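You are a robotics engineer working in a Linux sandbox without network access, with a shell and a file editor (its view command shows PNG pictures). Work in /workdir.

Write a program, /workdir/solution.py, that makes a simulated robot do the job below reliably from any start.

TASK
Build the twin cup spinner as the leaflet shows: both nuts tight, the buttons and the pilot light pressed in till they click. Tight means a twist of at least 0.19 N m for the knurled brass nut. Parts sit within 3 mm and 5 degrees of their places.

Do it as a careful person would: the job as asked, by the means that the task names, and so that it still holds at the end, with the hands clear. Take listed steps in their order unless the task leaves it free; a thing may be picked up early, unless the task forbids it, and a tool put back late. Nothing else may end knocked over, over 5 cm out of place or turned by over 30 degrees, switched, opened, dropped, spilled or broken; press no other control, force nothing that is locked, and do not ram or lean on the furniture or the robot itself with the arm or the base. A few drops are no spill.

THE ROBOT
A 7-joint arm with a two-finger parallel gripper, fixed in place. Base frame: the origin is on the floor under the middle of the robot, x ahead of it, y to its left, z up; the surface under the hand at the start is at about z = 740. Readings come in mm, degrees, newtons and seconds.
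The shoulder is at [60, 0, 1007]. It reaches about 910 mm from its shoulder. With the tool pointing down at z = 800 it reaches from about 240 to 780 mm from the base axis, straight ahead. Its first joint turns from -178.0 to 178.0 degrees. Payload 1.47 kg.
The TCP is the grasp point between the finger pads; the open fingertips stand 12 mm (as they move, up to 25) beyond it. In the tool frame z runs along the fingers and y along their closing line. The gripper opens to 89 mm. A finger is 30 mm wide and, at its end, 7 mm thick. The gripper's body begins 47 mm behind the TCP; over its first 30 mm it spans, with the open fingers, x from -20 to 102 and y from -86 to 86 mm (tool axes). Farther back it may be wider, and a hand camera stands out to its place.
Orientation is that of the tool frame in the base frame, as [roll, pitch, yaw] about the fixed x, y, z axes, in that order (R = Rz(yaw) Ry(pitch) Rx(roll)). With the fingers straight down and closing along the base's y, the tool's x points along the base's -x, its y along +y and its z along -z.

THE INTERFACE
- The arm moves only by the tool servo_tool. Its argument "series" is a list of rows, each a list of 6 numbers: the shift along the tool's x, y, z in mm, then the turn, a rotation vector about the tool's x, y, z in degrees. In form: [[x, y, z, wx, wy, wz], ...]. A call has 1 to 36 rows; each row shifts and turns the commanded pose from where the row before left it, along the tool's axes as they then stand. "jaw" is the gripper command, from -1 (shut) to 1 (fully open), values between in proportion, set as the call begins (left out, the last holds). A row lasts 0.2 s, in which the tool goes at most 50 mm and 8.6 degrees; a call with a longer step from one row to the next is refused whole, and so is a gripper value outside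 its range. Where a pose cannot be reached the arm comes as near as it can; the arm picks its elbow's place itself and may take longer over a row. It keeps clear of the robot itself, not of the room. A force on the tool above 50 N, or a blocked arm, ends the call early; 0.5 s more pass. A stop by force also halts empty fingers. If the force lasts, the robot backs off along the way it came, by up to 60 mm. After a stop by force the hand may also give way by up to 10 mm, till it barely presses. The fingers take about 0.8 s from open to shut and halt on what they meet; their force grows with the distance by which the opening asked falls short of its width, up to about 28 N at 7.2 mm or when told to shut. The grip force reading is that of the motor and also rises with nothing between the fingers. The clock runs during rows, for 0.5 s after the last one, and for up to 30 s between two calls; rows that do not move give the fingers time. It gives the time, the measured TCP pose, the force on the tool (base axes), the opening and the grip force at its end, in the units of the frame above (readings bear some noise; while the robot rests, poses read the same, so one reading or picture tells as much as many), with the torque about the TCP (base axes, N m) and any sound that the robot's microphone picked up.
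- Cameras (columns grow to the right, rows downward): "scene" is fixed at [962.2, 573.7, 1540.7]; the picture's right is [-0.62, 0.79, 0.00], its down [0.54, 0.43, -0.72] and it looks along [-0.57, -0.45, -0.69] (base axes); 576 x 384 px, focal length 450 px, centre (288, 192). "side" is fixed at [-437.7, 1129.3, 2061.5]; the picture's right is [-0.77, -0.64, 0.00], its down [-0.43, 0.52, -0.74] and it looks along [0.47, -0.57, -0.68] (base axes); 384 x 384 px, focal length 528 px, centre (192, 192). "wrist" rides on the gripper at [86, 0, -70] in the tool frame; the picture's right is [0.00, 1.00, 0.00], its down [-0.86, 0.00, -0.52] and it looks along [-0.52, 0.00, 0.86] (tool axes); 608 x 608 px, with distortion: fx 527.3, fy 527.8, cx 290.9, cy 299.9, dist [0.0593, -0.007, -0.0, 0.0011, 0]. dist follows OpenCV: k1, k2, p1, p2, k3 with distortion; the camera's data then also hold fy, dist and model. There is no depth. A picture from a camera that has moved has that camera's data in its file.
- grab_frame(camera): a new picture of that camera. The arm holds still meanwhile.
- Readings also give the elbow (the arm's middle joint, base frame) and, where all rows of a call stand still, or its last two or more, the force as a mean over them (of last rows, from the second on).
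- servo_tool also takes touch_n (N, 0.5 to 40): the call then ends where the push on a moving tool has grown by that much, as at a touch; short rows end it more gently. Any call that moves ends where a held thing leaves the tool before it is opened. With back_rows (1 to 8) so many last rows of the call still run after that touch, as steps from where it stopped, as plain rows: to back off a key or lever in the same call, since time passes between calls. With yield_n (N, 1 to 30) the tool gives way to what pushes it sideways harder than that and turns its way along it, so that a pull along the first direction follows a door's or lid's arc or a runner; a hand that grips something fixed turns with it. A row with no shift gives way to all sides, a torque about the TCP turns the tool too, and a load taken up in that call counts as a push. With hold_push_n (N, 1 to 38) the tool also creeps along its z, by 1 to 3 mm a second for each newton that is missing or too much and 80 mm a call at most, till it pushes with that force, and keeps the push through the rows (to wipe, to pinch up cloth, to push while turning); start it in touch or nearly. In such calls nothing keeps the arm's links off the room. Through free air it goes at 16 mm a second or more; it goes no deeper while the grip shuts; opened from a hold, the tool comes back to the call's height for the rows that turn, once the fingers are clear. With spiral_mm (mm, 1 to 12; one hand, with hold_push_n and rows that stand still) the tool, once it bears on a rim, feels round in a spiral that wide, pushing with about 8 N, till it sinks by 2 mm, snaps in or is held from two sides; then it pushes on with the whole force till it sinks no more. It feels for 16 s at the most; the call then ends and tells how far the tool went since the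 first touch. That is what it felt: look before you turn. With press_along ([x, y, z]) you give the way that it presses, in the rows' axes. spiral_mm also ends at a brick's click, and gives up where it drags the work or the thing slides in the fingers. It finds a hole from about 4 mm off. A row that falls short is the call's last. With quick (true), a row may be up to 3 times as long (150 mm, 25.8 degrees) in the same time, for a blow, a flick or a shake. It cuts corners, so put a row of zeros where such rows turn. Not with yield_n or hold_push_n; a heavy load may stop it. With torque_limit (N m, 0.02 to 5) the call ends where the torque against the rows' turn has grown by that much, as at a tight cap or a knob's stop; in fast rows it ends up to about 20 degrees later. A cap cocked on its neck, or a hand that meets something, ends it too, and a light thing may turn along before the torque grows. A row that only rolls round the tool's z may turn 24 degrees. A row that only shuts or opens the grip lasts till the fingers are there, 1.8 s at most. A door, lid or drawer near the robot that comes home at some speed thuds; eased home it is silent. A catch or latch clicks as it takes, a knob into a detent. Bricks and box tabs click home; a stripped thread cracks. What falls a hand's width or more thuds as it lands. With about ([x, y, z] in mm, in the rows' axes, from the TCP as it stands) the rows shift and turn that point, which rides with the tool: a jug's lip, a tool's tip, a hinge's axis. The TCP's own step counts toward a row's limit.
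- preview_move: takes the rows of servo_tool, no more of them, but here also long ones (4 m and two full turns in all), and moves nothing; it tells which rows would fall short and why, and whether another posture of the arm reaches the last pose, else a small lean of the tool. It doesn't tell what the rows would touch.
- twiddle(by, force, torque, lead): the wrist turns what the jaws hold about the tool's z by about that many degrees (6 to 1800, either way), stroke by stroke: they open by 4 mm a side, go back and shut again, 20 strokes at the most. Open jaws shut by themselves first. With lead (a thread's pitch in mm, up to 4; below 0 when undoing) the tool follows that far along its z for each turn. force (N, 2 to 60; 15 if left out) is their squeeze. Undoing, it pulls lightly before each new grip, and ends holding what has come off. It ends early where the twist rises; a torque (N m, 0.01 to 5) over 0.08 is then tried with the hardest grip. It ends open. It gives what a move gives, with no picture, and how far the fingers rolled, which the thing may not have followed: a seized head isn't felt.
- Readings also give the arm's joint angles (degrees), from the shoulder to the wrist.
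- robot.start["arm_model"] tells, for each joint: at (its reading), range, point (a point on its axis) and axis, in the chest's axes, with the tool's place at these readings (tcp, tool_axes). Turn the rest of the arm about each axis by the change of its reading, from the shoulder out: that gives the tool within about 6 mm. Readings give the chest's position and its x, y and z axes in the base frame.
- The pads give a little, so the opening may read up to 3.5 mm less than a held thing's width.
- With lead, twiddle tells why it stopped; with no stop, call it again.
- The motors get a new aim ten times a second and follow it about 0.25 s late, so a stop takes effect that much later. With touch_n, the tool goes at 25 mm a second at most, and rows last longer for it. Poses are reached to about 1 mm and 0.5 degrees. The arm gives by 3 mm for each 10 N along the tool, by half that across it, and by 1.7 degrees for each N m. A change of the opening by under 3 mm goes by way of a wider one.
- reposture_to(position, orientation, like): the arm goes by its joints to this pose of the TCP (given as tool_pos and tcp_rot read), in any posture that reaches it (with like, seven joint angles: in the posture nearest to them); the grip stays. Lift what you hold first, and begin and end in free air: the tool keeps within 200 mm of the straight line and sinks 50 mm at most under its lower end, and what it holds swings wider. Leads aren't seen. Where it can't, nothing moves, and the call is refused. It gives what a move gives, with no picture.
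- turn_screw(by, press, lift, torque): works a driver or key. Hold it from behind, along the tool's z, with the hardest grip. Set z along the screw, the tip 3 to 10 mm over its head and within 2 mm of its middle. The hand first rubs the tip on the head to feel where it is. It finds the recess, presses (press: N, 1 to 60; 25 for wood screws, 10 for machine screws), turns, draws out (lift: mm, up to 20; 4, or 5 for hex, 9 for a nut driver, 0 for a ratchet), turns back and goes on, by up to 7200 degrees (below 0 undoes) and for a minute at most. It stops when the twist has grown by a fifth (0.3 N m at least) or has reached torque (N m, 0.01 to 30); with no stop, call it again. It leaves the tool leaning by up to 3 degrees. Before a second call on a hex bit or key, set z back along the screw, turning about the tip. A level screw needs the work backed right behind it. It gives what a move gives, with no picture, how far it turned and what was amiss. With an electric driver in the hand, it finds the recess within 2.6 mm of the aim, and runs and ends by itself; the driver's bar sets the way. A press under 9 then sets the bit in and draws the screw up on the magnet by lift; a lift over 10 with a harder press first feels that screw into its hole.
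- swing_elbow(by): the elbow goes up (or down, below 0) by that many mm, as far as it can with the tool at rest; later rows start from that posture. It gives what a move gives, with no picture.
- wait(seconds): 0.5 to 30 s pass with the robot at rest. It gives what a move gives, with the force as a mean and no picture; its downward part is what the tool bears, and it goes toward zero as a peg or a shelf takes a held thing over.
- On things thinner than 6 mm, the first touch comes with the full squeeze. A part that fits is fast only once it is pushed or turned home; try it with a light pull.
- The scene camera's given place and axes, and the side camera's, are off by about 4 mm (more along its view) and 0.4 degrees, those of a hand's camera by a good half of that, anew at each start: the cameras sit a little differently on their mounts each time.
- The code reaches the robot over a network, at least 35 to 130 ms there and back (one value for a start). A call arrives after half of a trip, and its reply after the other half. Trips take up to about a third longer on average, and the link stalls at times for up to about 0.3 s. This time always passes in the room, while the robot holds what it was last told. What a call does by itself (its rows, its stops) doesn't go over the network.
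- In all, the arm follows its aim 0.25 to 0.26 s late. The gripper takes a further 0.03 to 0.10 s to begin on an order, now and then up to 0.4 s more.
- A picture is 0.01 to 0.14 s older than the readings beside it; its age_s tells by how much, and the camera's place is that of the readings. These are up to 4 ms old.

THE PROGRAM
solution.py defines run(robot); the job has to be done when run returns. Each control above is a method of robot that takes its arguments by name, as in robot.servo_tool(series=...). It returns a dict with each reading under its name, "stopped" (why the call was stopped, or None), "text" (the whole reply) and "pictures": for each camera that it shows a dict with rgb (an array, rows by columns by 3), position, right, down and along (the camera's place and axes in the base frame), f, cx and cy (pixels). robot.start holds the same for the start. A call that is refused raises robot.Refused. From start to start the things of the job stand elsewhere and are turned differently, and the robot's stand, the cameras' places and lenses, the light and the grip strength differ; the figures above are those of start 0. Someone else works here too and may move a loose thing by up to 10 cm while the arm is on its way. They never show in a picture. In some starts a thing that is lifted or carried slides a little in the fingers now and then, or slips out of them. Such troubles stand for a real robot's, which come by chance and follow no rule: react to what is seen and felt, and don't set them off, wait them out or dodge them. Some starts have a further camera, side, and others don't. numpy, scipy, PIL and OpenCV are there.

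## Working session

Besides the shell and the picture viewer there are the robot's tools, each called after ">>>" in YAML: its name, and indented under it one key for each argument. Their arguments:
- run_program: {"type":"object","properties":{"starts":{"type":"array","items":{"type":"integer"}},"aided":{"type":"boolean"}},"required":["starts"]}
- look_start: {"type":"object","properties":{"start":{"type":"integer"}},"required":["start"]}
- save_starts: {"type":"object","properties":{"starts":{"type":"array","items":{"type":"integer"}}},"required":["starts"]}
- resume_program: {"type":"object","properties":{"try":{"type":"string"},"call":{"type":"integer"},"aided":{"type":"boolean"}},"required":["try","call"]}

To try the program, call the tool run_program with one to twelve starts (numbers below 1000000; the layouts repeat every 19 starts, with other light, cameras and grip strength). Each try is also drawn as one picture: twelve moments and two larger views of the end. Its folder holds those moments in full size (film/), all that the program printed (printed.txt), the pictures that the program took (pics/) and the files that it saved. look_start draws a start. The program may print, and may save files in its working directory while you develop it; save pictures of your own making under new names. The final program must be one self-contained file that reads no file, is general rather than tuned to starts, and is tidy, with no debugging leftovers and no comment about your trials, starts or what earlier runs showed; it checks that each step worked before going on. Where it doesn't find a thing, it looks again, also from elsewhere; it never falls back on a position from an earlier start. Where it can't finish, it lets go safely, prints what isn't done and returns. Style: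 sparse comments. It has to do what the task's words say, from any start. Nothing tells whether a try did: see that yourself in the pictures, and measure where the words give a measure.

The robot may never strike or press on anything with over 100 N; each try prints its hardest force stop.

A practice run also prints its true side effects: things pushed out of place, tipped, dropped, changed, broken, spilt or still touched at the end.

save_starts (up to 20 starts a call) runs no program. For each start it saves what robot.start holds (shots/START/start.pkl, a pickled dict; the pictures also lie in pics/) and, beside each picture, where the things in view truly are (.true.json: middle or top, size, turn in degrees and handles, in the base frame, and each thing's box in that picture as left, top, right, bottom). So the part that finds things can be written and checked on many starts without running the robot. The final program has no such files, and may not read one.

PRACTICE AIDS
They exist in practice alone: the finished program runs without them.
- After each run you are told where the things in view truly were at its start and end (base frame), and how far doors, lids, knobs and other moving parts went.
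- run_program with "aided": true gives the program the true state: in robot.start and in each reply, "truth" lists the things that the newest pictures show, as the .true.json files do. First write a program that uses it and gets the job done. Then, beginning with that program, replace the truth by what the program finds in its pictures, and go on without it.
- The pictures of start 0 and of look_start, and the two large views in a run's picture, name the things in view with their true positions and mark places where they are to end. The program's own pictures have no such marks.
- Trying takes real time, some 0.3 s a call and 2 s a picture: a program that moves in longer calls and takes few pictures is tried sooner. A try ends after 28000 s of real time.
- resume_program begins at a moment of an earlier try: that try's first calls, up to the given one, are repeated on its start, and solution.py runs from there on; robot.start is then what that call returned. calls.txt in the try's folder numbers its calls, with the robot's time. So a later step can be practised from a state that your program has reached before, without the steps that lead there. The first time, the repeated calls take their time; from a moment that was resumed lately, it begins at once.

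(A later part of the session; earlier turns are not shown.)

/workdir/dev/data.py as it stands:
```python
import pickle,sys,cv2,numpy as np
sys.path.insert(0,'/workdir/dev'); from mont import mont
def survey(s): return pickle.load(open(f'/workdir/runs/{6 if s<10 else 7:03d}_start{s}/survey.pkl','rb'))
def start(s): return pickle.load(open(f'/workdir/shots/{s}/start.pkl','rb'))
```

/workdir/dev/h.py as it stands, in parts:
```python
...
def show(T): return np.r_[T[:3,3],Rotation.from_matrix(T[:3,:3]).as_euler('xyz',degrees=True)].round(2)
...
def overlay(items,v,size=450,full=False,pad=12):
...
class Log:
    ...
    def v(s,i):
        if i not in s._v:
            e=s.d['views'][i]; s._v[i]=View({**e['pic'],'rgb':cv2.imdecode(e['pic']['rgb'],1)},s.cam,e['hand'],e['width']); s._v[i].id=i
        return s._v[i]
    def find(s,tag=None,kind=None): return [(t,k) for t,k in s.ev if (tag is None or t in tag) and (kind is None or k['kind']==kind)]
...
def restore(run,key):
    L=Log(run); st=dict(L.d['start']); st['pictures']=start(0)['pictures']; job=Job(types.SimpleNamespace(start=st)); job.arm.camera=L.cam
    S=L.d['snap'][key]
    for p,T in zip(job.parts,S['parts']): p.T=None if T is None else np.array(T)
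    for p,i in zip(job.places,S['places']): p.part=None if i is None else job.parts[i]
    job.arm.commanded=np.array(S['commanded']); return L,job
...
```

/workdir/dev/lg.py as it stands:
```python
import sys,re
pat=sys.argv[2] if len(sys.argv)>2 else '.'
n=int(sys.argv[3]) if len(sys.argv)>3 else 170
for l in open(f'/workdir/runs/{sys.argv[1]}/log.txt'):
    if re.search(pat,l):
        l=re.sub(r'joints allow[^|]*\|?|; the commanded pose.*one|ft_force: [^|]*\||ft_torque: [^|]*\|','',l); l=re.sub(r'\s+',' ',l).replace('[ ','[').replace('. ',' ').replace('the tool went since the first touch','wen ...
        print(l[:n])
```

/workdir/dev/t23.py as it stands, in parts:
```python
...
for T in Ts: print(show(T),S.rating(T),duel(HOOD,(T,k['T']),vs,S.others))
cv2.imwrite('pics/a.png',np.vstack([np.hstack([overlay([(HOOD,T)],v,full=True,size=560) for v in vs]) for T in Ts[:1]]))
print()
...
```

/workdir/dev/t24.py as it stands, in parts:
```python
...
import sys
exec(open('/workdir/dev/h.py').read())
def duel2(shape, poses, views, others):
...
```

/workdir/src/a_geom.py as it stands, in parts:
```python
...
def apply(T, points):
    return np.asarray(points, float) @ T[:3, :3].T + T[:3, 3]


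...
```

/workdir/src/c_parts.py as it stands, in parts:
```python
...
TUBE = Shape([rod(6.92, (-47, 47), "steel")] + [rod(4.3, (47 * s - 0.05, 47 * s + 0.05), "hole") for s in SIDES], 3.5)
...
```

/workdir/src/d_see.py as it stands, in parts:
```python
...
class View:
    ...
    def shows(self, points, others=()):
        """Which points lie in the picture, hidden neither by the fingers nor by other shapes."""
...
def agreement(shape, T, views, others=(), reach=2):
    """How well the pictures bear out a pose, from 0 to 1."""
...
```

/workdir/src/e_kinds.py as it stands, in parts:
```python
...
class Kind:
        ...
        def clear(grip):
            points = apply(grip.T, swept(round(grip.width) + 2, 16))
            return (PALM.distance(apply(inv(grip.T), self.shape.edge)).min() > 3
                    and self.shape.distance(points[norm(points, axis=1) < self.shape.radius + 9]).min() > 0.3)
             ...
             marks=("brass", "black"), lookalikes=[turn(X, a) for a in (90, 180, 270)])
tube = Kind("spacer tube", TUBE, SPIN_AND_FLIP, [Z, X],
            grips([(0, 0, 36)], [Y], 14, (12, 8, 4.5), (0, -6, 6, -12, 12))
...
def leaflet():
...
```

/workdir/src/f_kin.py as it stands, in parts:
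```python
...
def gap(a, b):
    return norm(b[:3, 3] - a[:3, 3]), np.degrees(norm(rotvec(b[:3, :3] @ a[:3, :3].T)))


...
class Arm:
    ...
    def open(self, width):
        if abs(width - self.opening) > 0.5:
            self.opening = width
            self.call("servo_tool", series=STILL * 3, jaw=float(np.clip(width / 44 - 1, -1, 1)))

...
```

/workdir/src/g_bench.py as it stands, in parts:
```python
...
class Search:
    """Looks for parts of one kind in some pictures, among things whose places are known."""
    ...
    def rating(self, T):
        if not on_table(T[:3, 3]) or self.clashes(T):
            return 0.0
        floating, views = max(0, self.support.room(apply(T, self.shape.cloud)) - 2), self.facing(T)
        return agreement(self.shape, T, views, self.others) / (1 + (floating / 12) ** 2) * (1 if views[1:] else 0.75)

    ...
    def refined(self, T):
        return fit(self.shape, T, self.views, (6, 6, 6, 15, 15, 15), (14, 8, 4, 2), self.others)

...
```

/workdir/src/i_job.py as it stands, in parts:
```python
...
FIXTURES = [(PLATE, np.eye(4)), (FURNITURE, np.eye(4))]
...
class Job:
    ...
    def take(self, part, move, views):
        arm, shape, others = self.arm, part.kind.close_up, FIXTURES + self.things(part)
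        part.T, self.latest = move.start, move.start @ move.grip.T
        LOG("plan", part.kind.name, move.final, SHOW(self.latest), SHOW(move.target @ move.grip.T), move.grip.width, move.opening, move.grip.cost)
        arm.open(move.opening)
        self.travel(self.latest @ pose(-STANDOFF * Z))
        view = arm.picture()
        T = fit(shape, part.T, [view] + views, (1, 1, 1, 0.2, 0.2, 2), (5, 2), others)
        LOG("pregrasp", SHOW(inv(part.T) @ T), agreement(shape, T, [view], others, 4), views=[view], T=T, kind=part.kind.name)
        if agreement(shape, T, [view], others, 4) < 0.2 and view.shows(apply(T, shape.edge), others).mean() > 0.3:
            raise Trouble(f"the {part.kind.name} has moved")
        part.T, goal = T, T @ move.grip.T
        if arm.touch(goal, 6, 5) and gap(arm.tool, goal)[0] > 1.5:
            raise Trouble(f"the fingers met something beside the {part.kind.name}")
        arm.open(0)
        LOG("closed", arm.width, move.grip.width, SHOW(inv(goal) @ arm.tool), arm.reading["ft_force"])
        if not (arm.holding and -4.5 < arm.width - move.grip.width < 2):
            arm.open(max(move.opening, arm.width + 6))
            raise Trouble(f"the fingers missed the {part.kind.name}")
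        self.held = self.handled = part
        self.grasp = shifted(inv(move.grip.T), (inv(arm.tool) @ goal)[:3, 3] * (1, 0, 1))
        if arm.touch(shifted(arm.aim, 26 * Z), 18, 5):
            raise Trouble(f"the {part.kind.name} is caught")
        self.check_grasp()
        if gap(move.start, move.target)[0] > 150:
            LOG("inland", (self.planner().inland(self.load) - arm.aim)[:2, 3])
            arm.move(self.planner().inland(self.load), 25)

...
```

```bash
cd /workdir && cat dev/h.py; cat src/g_bench.py
```

```text
import time,glob,os
exec(open('/workdir/dev/data.py').read())
for f in sorted(glob.glob('/workdir/src/*.py')): exec(compile(open(f).read(),f,'exec'))
np.set_printoptions(precision=2,suppress=True,linewidth=160)
def toolpose(r): return pose(r['tool_pos'],Rotation.from_euler('xyz',r['tcp_rot'],degrees=True).as_matrix())
def show(T): return np.r_[T[:3,3],Rotation.from_matrix(T[:3,:3]).as_euler('xyz',degrees=True)].round(2)
def load(s,cal=True):
    st=start(s); d=survey(s); cam=Camera(st['pictures']['wrist'],toolpose(st)); cam.work=d['W']@pose([-10,0,752])
    vs=[View(v['pic'],cam,pose(v['p'],v['R']),88.5) for v in d['views']]
    f=f'/workdir/dev/cal/{s}.pkl'
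    if cal and os.path.exists(f): cam.__dict__.update(pickle.load(open(f,'rb')))
    return cam,vs,d
def overlay(items,v,size=450,full=False,pad=12):
    uvs=[v.project(apply(T,sh.outline(apply(inv(T),v.eye),1/v.focal[0])[0])) for sh,T in items]
    uv=np.vstack(uvs); uv=uv[((uv>0)&(uv<607)).all(1)]
    if full or len(uv)<2: c=np.array([304,304.]); h=304
    else: c=(uv.min(0)+uv.max(0))/2; h=(uv.max(0)-uv.min(0)).max()/2+pad
    k=size/2/h
    im=cv2.warpAffine((255*(v.rgb[:,:,::-1]/255)**.75).astype(np.uint8),np.array([[k,0,k*(h-c[0])],[0,k,k*(h-c[1])]]),(size,size),flags=cv2.INTER_CUBIC)
    for u in (uv-c+h)*k: cv2.circle(im,tuple((u*16).astype(int)),14,(255,255,0),-1,cv2.LINE_AA,4)
    return im
class Log:
    def __init__(s,run):
        s.d=d=pickle.load(open(f'/workdir/runs/{run}/log.pkl','rb')); s.cam=Camera.__new__(Camera); s.cam.__dict__.update(d['cam']); s._v={}
        s.ev=d['ev']
    def v(s,i):
        if i not in s._v:
            e=s.d['views'][i]; s._v[i]=View({**e['pic'],'rgb':cv2.imdecode(e['pic']['rgb'],1)},s.cam,e['hand'],e['width']); s._v[i].id=i
        return s._v[i]
    def find(s,tag=None,kind=None): return [(t,k) for t,k in s.ev if (tag is None or t in tag) and (kind is None or k['kind']==kind)]
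    def others(s,k): return FIXTURES+[(globals()[n],T) for n,T in k.get('others',[])]
import types
def restore(run,key):
    L=Log(run); st=dict(L.d['start']); st['pictures']=start(0)['pictures']; job=Job(types.SimpleNamespace(start=st)); job.arm.camera=L.cam
    S=L.d['snap'][key]
    for p,T in zip(job.parts,S['parts']): p.T=None if T is None else np.array(T)
    for p,i in zip(job.places,S['places']): p.part=None if i is None else job.parts[i]
    job.arm.commanded=np.array(S['commanded']); return L,job
def scene(s,i=0):
    cam,vs,d=load(s); job=Job(types.SimpleNamespace(start=start(s))); job.arm.camera=cam
    for p,T in zip(job.parts,pickle.load(open(f'/workdir/dev/cal/parts{s}.pkl','rb'))): p.T=T
    for place,part in list(zip(job.places,job.parts))[:i]: part.T=place.T; place.part=part
    return job,job.parts[i],job.places[i]
def plan_view(job,x=(-260,300),y=(-480,600),k=.5):
    z=job.planner().relief.z; im=cv2.applyColorMap(np.clip(22*np.sqrt(z+13),0,255).astype(np.uint8),cv2.COLORMAP_TURBO)
    sh=apply(inv(job.arm.camera.work),job.arm.kinematics.points[0])[:2]-Relief.CORNER
    for r in (260,720,840): cv2.circle(im,(int(sh[1]),int(sh[0])),r,(255,255,255),1)
    im=im[x[0]+450:x[1]+450,y[0]+750:y[1]+750][::-1,::-1]
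    return cv2.resize(im,None,fx=k,fy=k,interpolation=cv2.INTER_AREA)
# ---------------------------------------------------------------- the bench

class Relief:
    """Heights over the work frame, one for each square millimetre."""
    CORNER = np.array([-450, -750])

    def __init__(self, z=None):
        self.z = np.full((950, 1600), TABLE, np.float32) if z is None else z

    def plus(self, things):
        z = self.z.copy()
        for shape, T in things:
            cloud = apply(T, shape.cloud)[:, :2] - self.CORNER
            (i, j), (k, l) = np.clip([cloud.min(0) - 4, cloud.max(0) + 5], 0, z.shape).astype(int)
            if k > i and l > j:
                z[i:k, j:l] = np.maximum(z[i:k, j:l], self.top(shape, T.tobytes(), i, j, k, l))
        return Relief(z)

    @staticmethod
    @functools.lru_cache(80)
    def top(shape, T, i, j, k, l):
        back, far = inv(np.frombuffer(T).reshape(4, 4)), 1e5
        cells = np.mgrid[i:k, j:l, 0:1].reshape(3, -1).T + np.r_[Relief.CORNER, 0.0]
        eye = cells.mean(0) + far * Z
        rays = unit(cells - eye)
        depth = [shape.cast(apply(back, eye), some @ back[:3, :3].T)[0] for some in np.array_split(rays, len(rays) // 20000 + 1)]
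        return (far + np.concatenate(depth) * rays[:, 2]).reshape(k - i, l - j).astype(np.float32)

    def grown(self, margin):
        size = 2 * margin + 1
        kernel = cv2.getStructuringElement(cv2.MORPH_ELLIPSE if margin < 7 else cv2.MORPH_RECT, (size, size))
        return Relief(cv2.dilate(self.z, kernel))

    def under(self, points):
        cell = np.clip(np.rint(points[..., :2]).astype(int) - self.CORNER, 0, np.array(self.z.shape) - 1)
        return self.z[cell[..., 0], cell[..., 1]]

    def room(self, points):
        """How far the points could sink before they touch."""
        return (points[..., 2] - self.under(points)).min(-1)


def on_table(p, margin=-12):
    return (np.abs(p[..., 0] - 84) < 316 - margin) & (np.abs(p[..., 1]) < 685 - margin)


def to_middle(p):
    """The shortest step to the middle of the bench, from where a fallen part will hardly roll off or out of reach."""
    return np.clip(p, (-90, -320, -np.inf), (-20, 360, np.inf)) - p


def stain(view, stuff, speck):
    """Where the picture, at half its size, has a colour."""
    mask = likeness(stuff, view.smooth[::2, ::2] * view.camera.gain) > 0.5
    return cv2.morphologyEx(mask.astype(np.uint8), cv2.MORPH_OPEN, np.ones((speck, speck)))


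def blobs(view, stuff):
    """Middles and areas, in pixels, of the patches of a colour."""
    mask, found = stain(view, stuff, 2), {}
    for gap in (3, 13) if stuff == "yellow" else (3,):
        _, _, stats, middles = cv2.connectedComponentsWithStats(cv2.morphologyEx(mask, cv2.MORPH_CLOSE, np.ones((gap, gap))))
        found.update({tuple(np.round(2 * m - 1)): 4 * row[4] for m, row in zip(middles[1:], stats[1:]) if row[4] > 8})
    return [(np.array(middle), area) for middle, area in found.items()]


class Search:
    """Looks for parts of one kind in some pictures, among things whose places are known."""

    def __init__(self, kind, views, others):
        self.kind, self.shape, self.views, self.others = kind, kind.shape, views, others
        self.ground = Relief().plus(others)
        self.support = self.ground.plus([(RACKS, np.eye(4))])
        self.found = []

    def landed(self, T, ray, floor=0):
        """The pose slid along a line of sight till it rests on something near the floor's height."""
        cloud = apply(T, self.shape.cloud[::3])
        shift = ray * (floor + TABLE - cloud[:, 2].min()) / ray[2]
        for _ in range(2):
            ground = self.ground.under(cloud + shift)
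            shift += ray * np.max((ground - cloud[:, 2] - shift[2])[ground < floor + 60], initial=0) / ray[2]
        return shifted(T, shift)

    def floor(self, view, middle):
        """The height of the hood's top where a pixel shows something on it, and that of the board elsewhere."""
        top = self.ground.under(view.at_height(middle, 108))[0]
        return top if top > 90 else 0

    def by_colour(self, view, stuff, middle, pixels):
        shape, ray, floor = self.shape, view.rays(middle)[0], self.floor(view, middle)
        spot = view.at_height(middle, floor + 6)[0]
        size = pixels * (norm(spot - view.eye) / view.focal[0]) ** 2 * (ray @ view.T[:3, 2]) ** 3
        whole = (shape.stuff[shape.skin_of] == stuff).sum() * (1.6 * shape.pitch) ** 2
        taken = self.others + [(shape, T) for score, T in self.found if score > 0.45]
        if not (on_table(spot) and 0.03 < size / whole < 1.1 and view.shows(spot[None], taken)[0]):
            return []
        guesses = []
        for R in self.kind.attitudes:
            points, stuffs, area = facing(shape, pose(spot, R), view)
            mark = stuffs == stuff
            if 0.4 < area[mark].sum() / size < 4:
                T = self.landed(pose(2 * spot - np.average(points[mark], 0, area[mark]), R), ray, floor)
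                colours = view.colours(view.project(points + T[:3, 3] - spot))
                cover = min(1, area[mark].sum() / size * (norm(spot - view.eye) / norm(T[:3, 3] - view.eye)) ** 2)
                guesses.append((cover * blend([colouring(shape, colours, stuffs, area)]), T))
        return best(guesses, 30)

    def by_top(self, view, up):
        """Slides the outline of the part's top over the picture, rectified at that height."""
        shape, R = self.shape, swing(up, Z)
        points, tangents = (a @ R.T for a in shape.outline(400 * up, 1 / view.focal[0])[:2])
        level = np.median(points[:, 2])
        points, tangents = (a[np.abs(points[:, 2] - level) < 12] for a in (points, tangents))
        height = level - (shape.cloud @ up).min() - 3
        n = 400 if shape.radius < 45 else 256 if shape.radius < 60 else 200
        step = 1.3 * (view.eye[2] - height) / n
        cells = np.mgrid[0:n, 0:n, 0:1][..., 0].transpose(1, 2, 0) - np.array([n / 2, n / 2, 0])
        plane = view.at_height(view.size / 2, height)[0] + step * cells
        uv = view.project(plane)
        image = cv2.GaussianBlur(view.colours(uv), (0, 0), 0.6)
        slope = cv2.Sobel(image, -1, 0, 1) + 1j * cv2.Sobel(image, -1, 1, 0)
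        field = (slope ** 2).sum(2) * ((uv > 2) & (uv < view.size - 3)).all(2)
        spectrum = fft2(field / (np.abs(field) + (0.25 * (image[..., 1] + 40)) ** 2))
        spectrum *= np.exp(-14 * np.add.outer(fftfreq(n) ** 2, fftfreq(n) ** 2)).astype(np.float32)
        same = sum(angle(S @ up, up) < 1 for S in self.kind.turns)
        count = 1 if same > 4 else int(2.2 * norm(points[:, :2], axis=1).max() / step / same)
        top, yaws = np.zeros((n, n), np.float32), np.zeros((n, n))
        for yaw in np.arange(count) * 360 / same / count:
            template = np.zeros((n, n), np.complex64)
            i, j = np.rint((points @ turn(Z, yaw).T)[:, :2] / step).astype(int).T % n
            template[i, j] = -(tangents @ turn(Z, yaw).T @ (1, 1j, 0)) ** 2
            score = ifft2(spectrum * fft2(template).conj()).real
            yaws[score > top], top = yaw, np.maximum(top, score)
        peaks = np.argwhere((top == cv2.dilate(top, np.ones((15, 15)))) & (top > 0))
        return [pose(plane[i, j] - level * Z, turn(Z, yaws[i, j]) @ R)
                for i, j in best([(top[i, j], (i, j)) for i, j in peaks], 5)]

    def by_hull(self, stuff):
        """Fits the part's box, however it leans, to how far its colour reaches toward each side of the pictures."""
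        ways, cloud, extents = np.array(SPIN)[:, :2, 0], self.shape.cloud, []
        corners = list(itertools.product(*zip(cloud.min(0), cloud.max(0))))
        for view in self.views:
            _, labels, stats, middles = cv2.connectedComponentsWithStats(stain(view, stuff, 3))
            for k in np.flatnonzero(stats[1:, 4] > 5000) + 1:
                uv = 2 * np.argwhere(labels == k)[:, ::-1]
                rim = uv[(uv @ ways.T).argmax(0)]
                free = view.shows(view.at_height(rim + 10 * ways, 50))
                extents.append((view, rim[free], ways[free], 2 * middles[k]))

        def miss(d):
            return np.concatenate([(view.project(apply(small_pose(d), corners)) @ ways.T).max(0) - (rim * ways).sum(1)
                                   for view, rim, ways, _ in extents])
        for view, _, _, middle in extents[:1]:
            fits = [least_squares(miss, np.r_[view.at_height(middle, 60)[0], spin], x_scale=np.repeat([50, 1], 3),
                                  loss="soft_l1", max_nfev=40) for spin in Rotation.random(40, 0).as_rotvec()]
            self.try_out(view, [small_pose(d) @ pose(R=R) for d in best([(-found.cost, found.x) for found in fits], 8)
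                                for R in SAME + self.kind.lookalikes], 8)

    def clashes(self, T):
        """Whether a part at T would reach into a known thing, or be the same as one."""
        cloud = apply(T, self.shape.cloud[::4])
        return any(np.mean(shape.distance(apply(inv(at), cloud)) < (1 if shape is self.shape else -1.5)) > 0.12
                   for shape, at in self.others if norm(T[:3, 3] - at[:3, 3]) < shape.radius + self.shape.radius)

    def rating(self, T):
        if not on_table(T[:3, 3]) or self.clashes(T):
            return 0.0
        floating, views = max(0, self.support.room(apply(T, self.shape.cloud)) - 2), self.facing(T)
        return agreement(self.shape, T, views, self.others) / (1 + (floating / 12) ** 2) * (1 if views[1:] else 0.75)

    def facing(self, T):
        return [view for view in self.views if view.shows(apply(T, self.shape.edge[::5])).mean() > 0.3]

    def exposed(self, T):
        """Whether a part at T would show well in two of the pictures."""
        return sum(view.shows(apply(T, self.shape.edge[::5]), self.others).mean() > 0.4 for view in self.views) > 1

    def try_out(self, view, guesses, count):
        rough = [(agreement(self.shape, T, [view], self.others, 5), T) for T in guesses if on_table(T[:3, 3])]
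        for T in best([guess for guess in rough if guess[0] > 0.15], count):
            T = fit(self.shape, T, [view], (6, 6, 2, 6, 6, 15), (8, 4), self.others)
            T = fit(self.shape, T, self.facing(T) or [view], (4, 4, 5, 10, 10, 10), (9, 5, 3, 2), self.others)
            self.found.append((self.rating(T), T))

    def refined(self, T):
        return fit(self.shape, T, self.views, (6, 6, 6, 15, 15, 15), (14, 8, 4, 2), self.others)

    def settle(self, guess):
        """The best pose near a guess, its rating, and by how much it beats its lookalikes."""
        kind, shape = self.kind, self.shape
        T = self.refined(guess)
        self.found.append((self.rating(T), T))
        self.run(1)
        T = best([row for row in self.found if gap(row[1], guess)[0] < 20 + shape.radius / 2] or self.found, 1)[0]
        for _ in range(2):
            rivals = [self.refined(T @ pose(R=R)) for R in [np.eye(3), *kind.lookalikes]]
            ratings = [self.rating(T) for T in rivals]
            if ratings[0] == max(ratings):
                break
            T = rivals[np.argmax(ratings)]
        rivals = [(rating, T) for rating, T in zip(ratings, rivals) if rating >= 0.6 * max(ratings)]
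        leads = [(min([duel(shape, (T, other), self.views, self.others) for _, other in rivals
                       if kind.apart(other, T)[1] > 12], default=99) + 20 * (rating - max(ratings)), T) for rating, T in rivals]
        lead, T = max(leads, key=lambda row: row[0])
        if gap(kind.levelled(T), T)[1] < 1 + 80 / shape.radius:
            T = fit(shape, kind.levelled(T), self.views, (2, 2, 2, 0.01, 0.01, 3), (3, 2), self.others)
        return T, self.rating(T), lead

    def distinct(self, least):
        kept = []
        for score, T in sorted(self.found, key=lambda row: -row[0]):
            cloud = apply(T, self.shape.cloud[::3])
            if score > least and all(np.mean(self.shape.distance(apply(inv(at), cloud)) < 1) < 0.08 for _, at in kept):
                kept.append((score, T))
        return kept

    def run(self, count):
        for stuff in self.kind.marks:
            patches = [(-norm(middle - view.size * (0.5, 0.42)), (view, stuff, middle, pixels))
                       for view in self.views for middle, pixels in blobs(view, stuff)]
            for patch in best(patches, 150):
                if len(self.distinct(0.45)) < count:
                    self.try_out(patch[0], self.by_colour(*patch), 6)
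        for up in self.kind.rests if self.kind.flat_top else ():
            if len(self.distinct(0.45)) < count:
                for view in (view for view in self.views if angle(view.T[:3, 2], -Z) < 28):
                    guesses = [self.landed(T, unit(T[:3, 3] - view.eye)) for T in self.by_top(view, up)]
                    self.try_out(view, guesses, 3)
        if self.kind is hood and not self.distinct(0.45):
            self.by_hull("purple")
        return self.distinct(0.05)[:count + 1]


def in_fingers(kind, grasp, view):
    """How a part sits in the fingers, where it may have slid, and how well the picture bears that out."""
    shape, tool = kind.close_up, view.tool
    firm = fit(shape, tool @ grasp, [view], (1, 0.3, 1, 0.5, 2, 0.5), (12, 6, 3), axes=tool[:3, :3])
    slides = [tool @ pose((x, 0, z + 15), turn(Y, pitch)) @ pose(-15 * Z) @ grasp
              for x in range(-12, 13, 4) for z in range(-8, 13, 4) for pitch in (-20, -8, 0, 8, 20)]
    slides = [fit(shape, T, [view], (4, 0.3, 4, 0.5, 8, 0.5), (18, 10, 5, 3), axes=tool[:3, :3])
              for T in [firm] + best([(agreement(shape, T, [view], reach=10), T) for T in slides], 6)]
    score, T = max(((agreement(shape, T, [view], reach=3), T) for T in slides), key=lambda row: row[0])
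    as_it_was = agreement(shape, firm, [view], reach=3)
    if score > (0.95 if gap(firm, tool @ grasp)[0] > 1.3 else 1.25) * as_it_was:
        return inv(tool) @ kind.nearest(T, firm), score
    return inv(tool) @ firm, as_it_was
```

```bash
cd /workdir && export OMP_NUM_THREADS=1 OPENBLAS_NUM_THREADS=1 && cat > dev/t30.py <<'E'
exec(open('/workdir/dev/h.py').read())
L=Log('021_start43')
ims=[]
for t,k in L.find(['pregrasp'],'spacer tube')[:3]:
    ims.append(overlay([(TUBE,k['T'])],L.v(k['views'][0]),500,full=True))
ims2=[overlay([(TUBE,k['T'])],L.v(i),500,full=True) for i in (34,35,42)]
cv2.imwrite('pics/a.png',np.vstack([np.hstack(ims),np.hstack(ims2)]))
L,job=restore('021_start43',2)
for p in job.parts: print(p.kind.name, None if p.T is None else show(p.T))
E
python3 dev/t30.py; python3 dev/lg.py 021_start43 'hood' 200 | head
```

```text
motor [ 42.43 105.88  61.79  -0.29   0.   -89.9 ]
motor [-41.7  105.81  61.63  -0.92  -0.08 -89.85]
spacer tube [-80.44 379.95  46.72   0.03  -0.01   0.18]
spacer tube [-80.48 319.92  46.74  -0.14   0.14  -3.4 ]
hood [ 33.8  218.05  48.24   0.03   0.11 -93.8 ]
nut [ 40.32 459.81  -5.5   -1.22   1.76   1.72]
nut [-99.29 242.92   6.64  -0.68  -1.08   8.34]
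pilot light [-162.45  148.56   10.1    -3.38    1.68   -5.04]
button [115.81 405.94  10.58   0.36  -3.12   1.67]
button [-52.6  436.88  -1.62  -0.46   1.08  -0.46]
roller post [-159.69  -50.07   23.2    -0.08    0.13   90.25]
roller post [-159.92   19.97   23.23    0.43   -0.15   90.03]
roller [ -54.66 -195.06   13.86  -91.31  -81.24 -178.65]
roller [ -54.62 -374.9    13.59   95.67  -88.8    -6.01]
roller [ -54.66 -254.87   13.63   95.21  -82.69   -5.38]
roller [ -54.65 -314.74   13.68  132.58  -87.83  -42.49]
drip pan [-126.95 -369.03    7.71  178.56    0.15  -38.97]
drip pan [-172.27 -188.67    6.83    1.38    0.68    6.2 ]
foam arm [  95.18 -285.26   29.61  -84.52  -88.9   174.42]
foam arm [  15.3  -285.32   29.57  -88.06  -86.72  178.01]
[67|125s] spot hood [((0.74), [34.0, 218.0, 48.0])] 
[283|764s] ==== place 4 hood robot time 485.10 [19.4, -14.7, 0.3, 143.5, -0.4, 51.3, 19.9] 
[290|774s] inspect hood [36.2 210 51.4 -0.4 10.1 83.9] 0.01 8.13 [60, 61] 
[302|786s] spot hood [((0.78), [46.0, 301.0, 48.0])] 
[308|794s] inspect hood [46.1 301.3 48.1 -0 0 -95.7] 0.82 39.12 [66, 67] 
[308|800s] plan hood True [46.1 301.3 92.3 -180 0 -5.7] [0 124 99.2 180 0 0 ] 53 71.00 0.00 
[338|842s] placed hood [-0.75 -0.23 -0.57] [0.97 0.34] 0.79 [71] 
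```

View /workdir/pics/a.png

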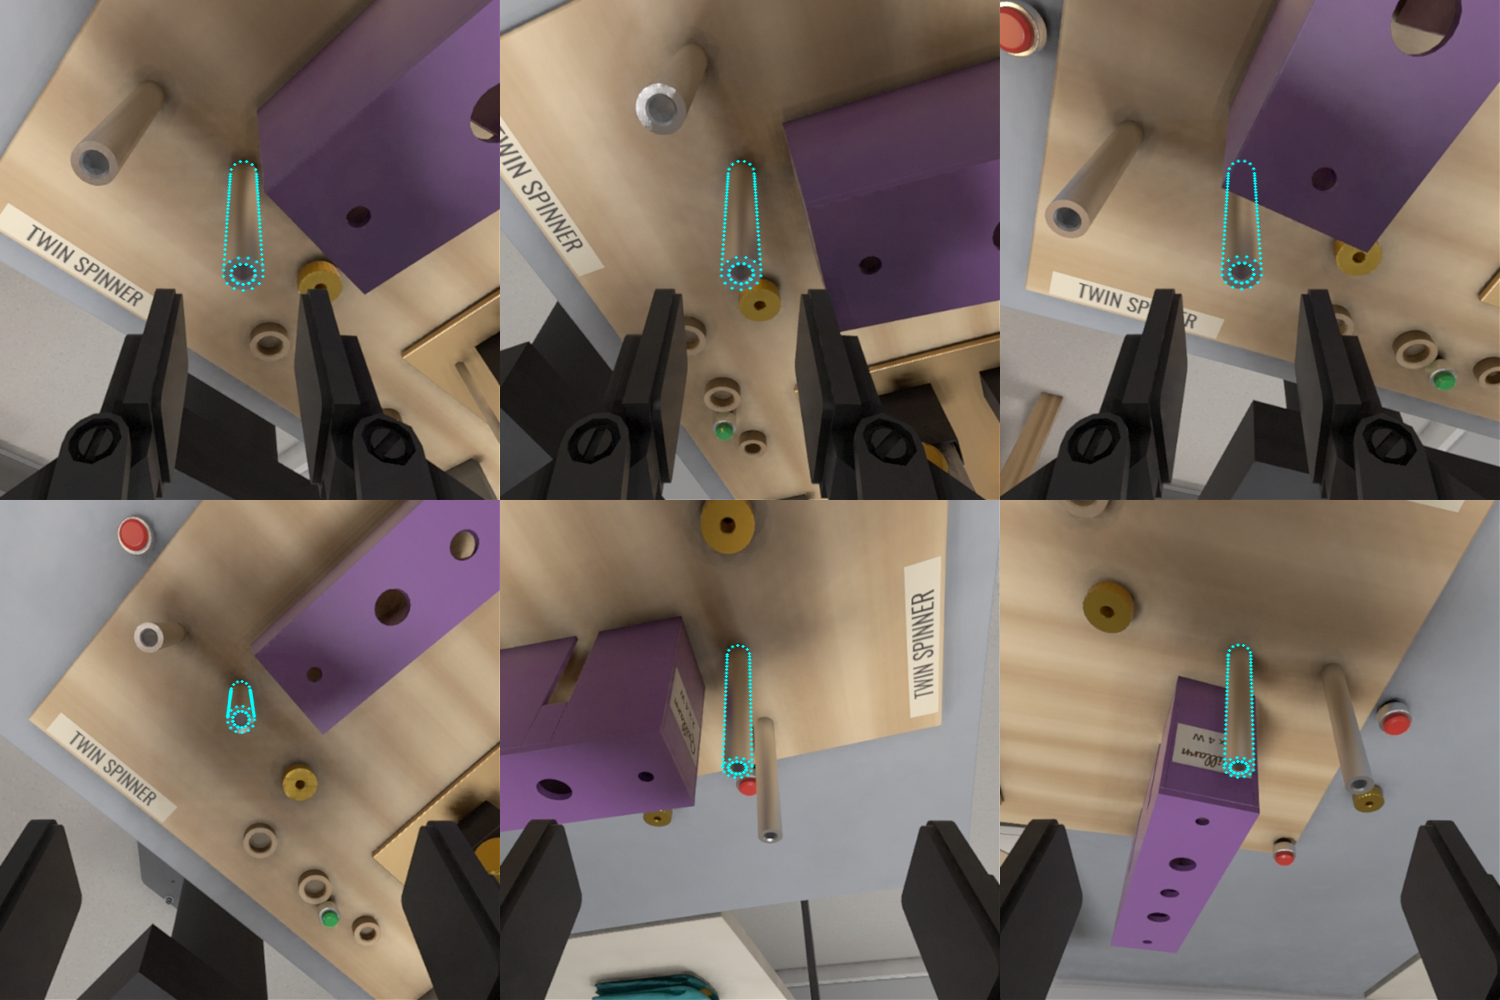

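```bash
cd /workdir && export OMP_NUM_THREADS=1 OPENBLAS_NUM_THREADS=1 && cat > dev/t31.py <<'E'
import sys
exec(open('/workdir/dev/h.py').read())
KS={id(k.shape):k for k in (hood, foam_arm, pan, button, pilot, post, tube, motor, roller, nut)}
pl=leaflet()
for run in sys.argv[1:]:
    L=Log(run); ev=L.find(['inspect']); t0=time.time(); n=0; lows=[]
    for e,(t,k) in enumerate(ev):
        if e+1<len(ev) and ev[e+1][1]['views'][0]==k['views'][0]: continue
        views=[L.v(i) for i in k['views']]
        me=[(kk.shape,k['T']) for kk in KS.values() if kk.name==k['kind']]
        oth=[(globals()[nm],T) for nm,T in k['others']]
        for j,(sh,T) in enumerate(oth):
            kind=KS[id(sh)]
            if any(p.kind is kind and gap(p.T,T)[0]<8 for p in pl): continue
            others=FIXTURES+me+oth[:j]+oth[j+1:]
            if sum(v.shows(apply(T,sh.edge[::5])).mean()>0.4 for v in views)<1: continue
            s=Search(kind,views,others)
            ex=[round(float(v.shows(apply(T,sh.edge[::5]),others).mean()),2) for v in views]
            if max(ex)<=0.4: continue
            n+=1
            a=agreement(sh,T,[v for v,x in zip(views,ex) if x>0.4],others,8)
            if a<0.3:
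                print(run,'at',k['kind'],k['views'],kind.name,T[:3,3].round(),ex,'agree %.2f'%a,'refined %.2f'%s.rating(s.refined(T)),flush=True)
        L._v.clear()
    print(run,n,'checks',round(time.time()-t0),'s',flush=True)
E
(python3 dev/t31.py 021_start43 021_start38 021_start39 021_start42 021_start44 > /tmp/a.txt 2>&1 &) ; python3 dev/t31.py 021_start45 021_start46 021_start47 021_start51 021_start57 > /tmp/b.txt 2>&1; sleep 15; cat /tmp/a.txt /tmp/b.txt | cut -c1-150 | tail -80; sed -n 1,243p src/d_see.py | grep -n "def agreement" 
```

```text
021_start43 at spacer tube [34, 35] hood [ 34. 218.  48.] [0.43, 0.22] agree 0.00 refined 0.00
021_start43 at spacer tube [34, 35] button [116. 406.  11.] [0.0, 0.79] agree 0.03 refined 0.02
021_start43 at spacer tube [41, 42] hood [ 34. 218.  48.] [0.45, 0.47] agree 0.01 refined 0.00
021_start43 at spacer tube [48, 49] hood [ 34. 218.  48.] [0.43, 0.48] agree 0.01 refined 0.00
021_start43 at hood [60, 61] nut [ 40. 460.  -6.] [0.0, 1.0] agree 0.00 refined 0.00
021_start43 at hood [60, 61] button [116. 406.  11.] [0.32, 1.0] agree 0.01 refined 0.10
021_start43 82 checks 6 s
021_start38 60 checks 2 s
021_start39 69 checks 2 s
021_start42 at motor [21, 22] nut [-132.  344.    6.] [1.0, 0.0] agree 0.04 refined 0.03
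021_start42 at motor [21, 22] nut [-184.  461.    2.] [0.6, 0.6] agree 0.22 refined 0.00
021_start42 at spacer tube [49, 50] roller [-187.  460.   -6.] [0.13, 0.47] agree 0.24 refined 0.00
021_start42 at nut [61, 62] nut [-184.  461.    2.] [0.14, 0.57] agree 0.10 refined 0.58
021_start42 at nut [61, 62] roller [-187.  460.   -6.] [0.2, 0.63] agree 0.08 refined 0.00
021_start42 at nut [71, 72, 73, 74, 75] roller [-187.  460.   -6.] [0.4, 0.43, 0.53, 0.33, 0.5] agree 0.18 refined 0.00
021_start42 at button [96, 97] roller [-187.  460.   -6.] [0.0, 0.97] agree 0.00 refined 0.00
021_start42 66 checks 3 s
021_start44 at spacer tube [52, 53] foam arm [  95. -286.   29.] [0.0, 0.43] agree 0.28 refined 0.15
021_start44 80 checks 3 s
021_start45 at motor [23, 24] nut [ 63. 305.   7.] [1.0, 0.14] agree 0.22 refined 0.25
021_start45 58 checks 5 s
021_start46 65 checks 2 s
021_start47 62 checks 2 s
021_start51 90 checks 3 s
021_start57 at motor [22, 23] nut [157. 256.  -5.] [0.0, 0.54] agree 0.26 refined 0.22
021_start57 at motor [28, 29] nut [157. 256.  -5.] [0.0, 0.54] agree 0.21 refined 0.15
021_start57 at motor [35, 36] nut [157. 256.  -5.] [0.0, 0.54] agree 0.14 refined 0.13
021_start57 64 checks 3 s
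207:def agreement(shape, T, views, others=(), reach=2):
```

```bash
cd /workdir && cat src/d_see.py
```

```text
# ---------------------------------------------------------------- pictures

# stuff: hue, half its range, least chroma
TINTS = {"red": (8, 21, 0.5), "pink": (-18, 19, 0.28), "purple": (-47, 24, 0.28), "green": (145, 38, 0.35),
         "orange": (58, 10, 0.8), "yellow": (81, 12, 0.6), "brass": (83, 17, 0.56)}
WOOD = np.array([180, 153, 118])


def likeness(stuff, rgb):
    """How much colours look like a stuff, from 0 to 1; None for a stuff with no colour of its own."""
    if stuff not in TINTS and stuff not in ("black", "grey", "white"):
        return None
    logs = np.log(rgb + 4)
    a, b = logs[..., 0] - logs[..., 1], logs[..., 1] - logs[..., 2]
    chroma, light = np.hypot(a, b), rgb[..., 1]
    if stuff in TINTS:
        hue, half, least = TINTS[stuff]
        off = np.abs(wrap(np.degrees(np.arctan2(b, a)) - hue))
        return ramp(off, half + 4, half - 4) * ramp(chroma, 0.8 * least, 1.2 * least)
    if stuff == "black":
        return ramp(light, 100, 60) * ramp(chroma, 0.7, 0.45)
    return ramp(chroma, 0.36, 0.22) * (ramp(light, 50, 100) if stuff == "white" else ramp(light, 190, 150))


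def sample(image, uv):
    flat = np.ascontiguousarray(uv, np.float32).reshape(-1, uv.shape[-2], 2)
    out = cv2.remap(image, flat, None, cv2.INTER_LINEAR, borderMode=cv2.BORDER_REPLICATE)
    return out.reshape(uv.shape[:-1] + image.shape[2:])


class Camera:
    """What is known of the wrist camera: its mount, its colour gains and the work frame that it looks at."""

    def __init__(self, picture, tool):
        self.mount = inv(tool) @ pose(picture["position"], frame_yz(np.array(picture["down"]), picture["along"]))
        self.gain = np.ones(3, np.float32)
        self.work = np.eye(4)


class View:
    def __init__(self, picture, camera, hand, width):
        self.rgb, self.camera, self.hand, self.fingers = picture["rgb"], camera, hand, fingers(round(width))
        self.focal = np.array([picture["f"], picture.get("fy", picture["f"])])
        self.centre = np.array([picture["cx"], picture["cy"]])
        self.dist = np.array(picture.get("dist", np.zeros(5)), float)
        self.size = np.array(self.rgb.shape[1::-1])
        self.smooth = cv2.GaussianBlur(self.rgb.astype(np.float32), (0, 0), 0.7)

    @property
    def tool(self):
        return inv(self.camera.work) @ self.hand

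    @property
    def T(self):
        return self.tool @ self.camera.mount

    @property
    def eye(self):
        return self.T[:3, 3]

    def colours(self, uv):
        return sample(self.smooth, uv) * self.camera.gain

    def project(self, points):
        local = apply(inv(self.T), points)
        depth = np.maximum(local[..., 2], 5)
        x, y = np.clip(local[..., 0] / depth, -1.5, 1.5), np.clip(local[..., 1] / depth, -1.5, 1.5)
        k1, k2, p1, p2, k3 = self.dist
        r2 = x * x + y * y
        radial = 1 + r2 * (k1 + r2 * (k2 + r2 * k3))
        return np.stack([x * radial + 2 * p1 * x * y + p2 * (r2 + 2 * x * x),
                         y * radial + 2 * p2 * x * y + p1 * (r2 + 2 * y * y)], -1) * self.focal + self.centre

    def rays(self, uv):
        K = np.array([[self.focal[0], 0, self.centre[0]], [0, self.focal[1], self.centre[1]], [0, 0, 1]])
        xy = cv2.undistortPoints(np.array(uv, float).reshape(-1, 1, 2), K, self.dist)[:, 0]
        return unit(np.column_stack([xy, np.ones(len(xy))])) @ self.T[:3, :3].T

    def at_height(self, uv, z):
        rays = self.rays(uv)
        return self.eye + rays * ((z - self.eye[2]) / np.minimum(rays[:, 2], -0.05))[:, None]

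    def shows(self, points, others=()):
        """Which points lie in the picture, hidden neither by the fingers nor by other shapes."""
        uv, eye = self.project(points), self.eye
        seen = ((uv > 3) & (uv < self.size - 4)).all(1)
        if not seen.any():
            return seen
        middle = points[seen].mean(0)
        ray, spread = unit(middle - eye), norm(points[seen] - middle, axis=1).max()
        for shape, T in [(self.fingers, self.tool), *others]:
            if seen.any() and norm(np.cross(T[:3, 3] - eye, ray)) < shape.radius + spread:
                back = inv(T)
                shrink = -0.3 if shape is self.fingers else 0.8
                seen[seen] = ~shape.hides(apply(back, eye), apply(back, points[seen]), shrink)
        return seen


Edges = collections.namedtuple("Edges", "points pixels normal offset worth sure")


def match(shape, T, view, reach, others):
    """Seeks the shape's edges in a picture, up to reach pixels across their run."""
    points, tangents, sides, _ = shape.outline(apply(inv(T), view.eye), 1 / view.focal[0])
    seen = view.shows(apply(T, points), others)
    if seen.sum() < 4:
        return None
    points, tangents, sides = points[seen], tangents[seen], sides[seen]
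    uv = view.project(apply(T, points))
    along = unit(view.project(apply(T, points + 0.1 * tangents)) - uv)
    normal = along[:, ::-1] * (-1, 1)
    steps = np.arange(-reach - 2.5, reach + 2.6, 0.5)
    lines = uv[:, None] + steps[:, None] * normal[:, None]
    left, middle, right = view.colours(np.array([lines + k * along[:, None] for k in (-1.5, 0, 1.5)]))
    profile, steps = (left + middle + right) / 3, steps[4:-4]
    slope = profile[:, 5:-3] - profile[:, 3:-5]
    steep = norm(slope, axis=2)
    sure = (steep - 0.5 * norm((right - left)[:, 4:-4], axis=2) - 1) / (profile[:, 4:-4, 1] + 40)
    sure = np.maximum(sure, 0) / (np.abs(sure) + 0.04)
    sure[:, 1:-1] *= (steep[:, 1:-1] >= steep[:, 2:]) & (steep[:, 1:-1] > steep[:, :-2])
    sure[:, [0, -1]] = 0
    dark = np.isin(sides, ("black", "hole"))
    sure[slope.sum(2) * (1.0 * dark[:, :1] - dark[:, 1:]) < 0] *= 0.2
    border = sides[:, 0] != sides[:, 1]
    for stuff in set(sides[border].flat):
        rows = border & (sides == stuff).any(1)
        like = likeness(stuff, profile[rows])
        if like is not None:
            first = sides[rows, :1] == stuff
            inner, outer = np.where(first, like[:, :-8], like[:, 8:]), np.where(first, like[:, 8:], like[:, :-8])
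            trust = 0.75 if stuff in TINTS else 0.4
            outer *= ~(sides[rows] == "hole").any(1, keepdims=True) * (1 if stuff in TINTS else 0.3)
            sure[rows] *= (1 - trust * (1 - inner)) * (1 - 0.8 * trust * outer)
    row, k = np.arange(len(uv)), (sure * np.exp(-(steps / reach) ** 2)).argmax(1).clip(1, len(steps) - 2)
    a, b, c = steep[row, k - 1], steep[row, k], steep[row, k + 1]
    offset = steps[k] + np.clip(0.25 * (a - c) / np.minimum(a - 2 * b + c, -1e-6), -0.25, 0.25)
    return Edges(points, uv + offset[:, None] * normal, normal, offset, np.where(border, 1, 0.5), sure[row, k])


def fit(shape, T, views, slack, reaches=(6, 3, 2), others=(), axes=np.eye(3), mount_slack=(1e-4, 1e-4), prior=None):
    """Lays the shape's edges on the pictures; slack is how far it may be off along and about the axes."""
    camera, prior = views[0].camera, T if prior is None else prior
    slack = np.r_[slack, np.repeat(mount_slack, 3)] * np.tile(np.repeat([1, np.pi / 180], 3), 2)
    mount = camera.mount
    for reach in reaches:
        found = [(view, match(shape, T, view, reach, others)) for view in views]
        for _ in range(3):
            moved = inv(mount) @ camera.mount
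            H = np.diag(slack ** -2.0)
            g = H @ np.r_[(T[:3, 3] - prior[:3, 3]) @ axes, rotvec(T[:3, :3] @ prior[:3, :3].T) @ axes,
                          moved[:3, 3], rotvec(moved[:3, :3])]
            for view, edges in found:
                if edges is None:
                    continue
                points, pixels, normal, _, worth, sure = edges
                C, points = view.T, apply(T, points)
                miss = ((view.project(points) - pixels) * normal).sum(1)
                local = apply(inv(C), points)
                pull = np.column_stack([normal, -(normal * local[:, :2]).sum(1) / local[:, 2]])
                pull *= view.focal[0] / local[:, 2:]
                force = pull @ C[:3, :3].T
                J = np.hstack([force @ axes, np.cross(points - T[:3, 3], force) @ axes, -pull, -np.cross(local, pull)])
                scale = max(0.7, reach / 2.5)
                weight = worth * sure / (scale ** 2 + miss ** 2) / 3
                H += J.T @ (J * weight[:, None])
                g += J.T @ (weight * miss)
            step = -np.linalg.solve(H, g)
            T = pose(T[:3, 3] + axes @ step[:3], Rotation.from_rotvec(axes @ step[3:6]).as_matrix() @ T[:3, :3])
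            if mount_slack[0] > 0.01:
                camera.mount = camera.mount @ small_pose(step[6:])
    return T


def facing(shape, T, view):
    """The skin that faces the camera: points, their stuff and how large they look."""
    eye = apply(inv(T), view.eye)
    area = (unit(eye - shape.skin) * shape.normal).sum(1)
    front = area > 0.15
    front[front] = ~shape.hides(eye, shape.skin[front])
    return apply(T, shape.skin[front]), shape.stuff[shape.skin_of[front]], area[front] * (1.6 * shape.pitch) ** 2


def colouring(shape, colours, stuffs, area):
    """For each stuff, how much of its skin has a fitting colour, and how much shows."""
    tally = {}
    for stuff in set(stuffs):
        rows = stuffs == stuff
        like = likeness(stuff, colours[rows])
        if like is None:
            foreign = [likeness(other, colours[rows]) for other in set(shape.stuff) & set(TINTS)]
            if stuff == "hole" or not foreign:
                continue
            like = 1 - 0.6 * np.max(foreign, 0)
        tally[stuff] = np.array([like @ area[rows], area[rows].sum()])
    return tally


def blend(tallies):
    sums = [sum(tally.get(stuff, 0) for tally in tallies) for stuff in set().union(*tallies)]
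    return np.average([good / total for good, total in sums], weights=[total ** 0.5 for _, total in sums]) if sums else 1.0


def hits(edges, reach):
    return np.minimum(1, 1.5 * edges.sure) * np.exp(-(1.2 * edges.offset / reach) ** 2)


def agreement(shape, T, views, others=(), reach=2):
    """How well the pictures bear out a pose, from 0 to 1."""
    found, expected, tallies = 0.0, 3.0, []
    for view in views:
        edges = match(shape, T, view, reach, others)
        if edges is None:
            continue
        parallel = (edges.normal @ edges.normal.T) ** 40 @ edges.worth
        found += np.average(hits(edges, reach), weights=edges.worth / np.sqrt(parallel)) * edges.worth.sum()
        expected += edges.worth.sum()
        points, stuffs, area = facing(shape, T, view)
        seen = view.shows(points, others)
        if seen.any():
            tallies.append(colouring(shape, view.colours(view.project(points[seen])), stuffs[seen], area[seen]))
    return found / expected * blend(tallies)


def in_line(pixels, normals, others, span):
    """How many other pixels lie along the edge through each pixel, within a span."""
    apart = others - pixels[:, None]
    return ((np.abs(apart @ normals[..., None])[..., 0] < 2) & (norm(apart, axis=2) < span)).sum(1)


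def duel(shape, poses, views, others):
    """By how many edge points the first of two poses beats the second, where their outlines differ."""
    lead = 0.0
    for view in views:
        both = [match(shape, T, view, 3, others) for T in poses]
        if all(both):
            a, b = (view.project(apply(T, edges.points)) for T, edges in zip(poses, both))
            span = 0.8 * shape.pitch * view.focal[0] / norm(poses[0][:3, 3] - view.eye)
            for sign, edges, own, other in ((1, both[0], a, b), (-1, both[1], b, a)):
                evidence = (hits(edges, 3) - 0.3 * edges.worth ** 0.5) / in_line(own, edges.normal, own, span / 2)
                lead += sign * evidence[in_line(own, edges.normal, other, span + 2) == 0].sum()
    return lead
```

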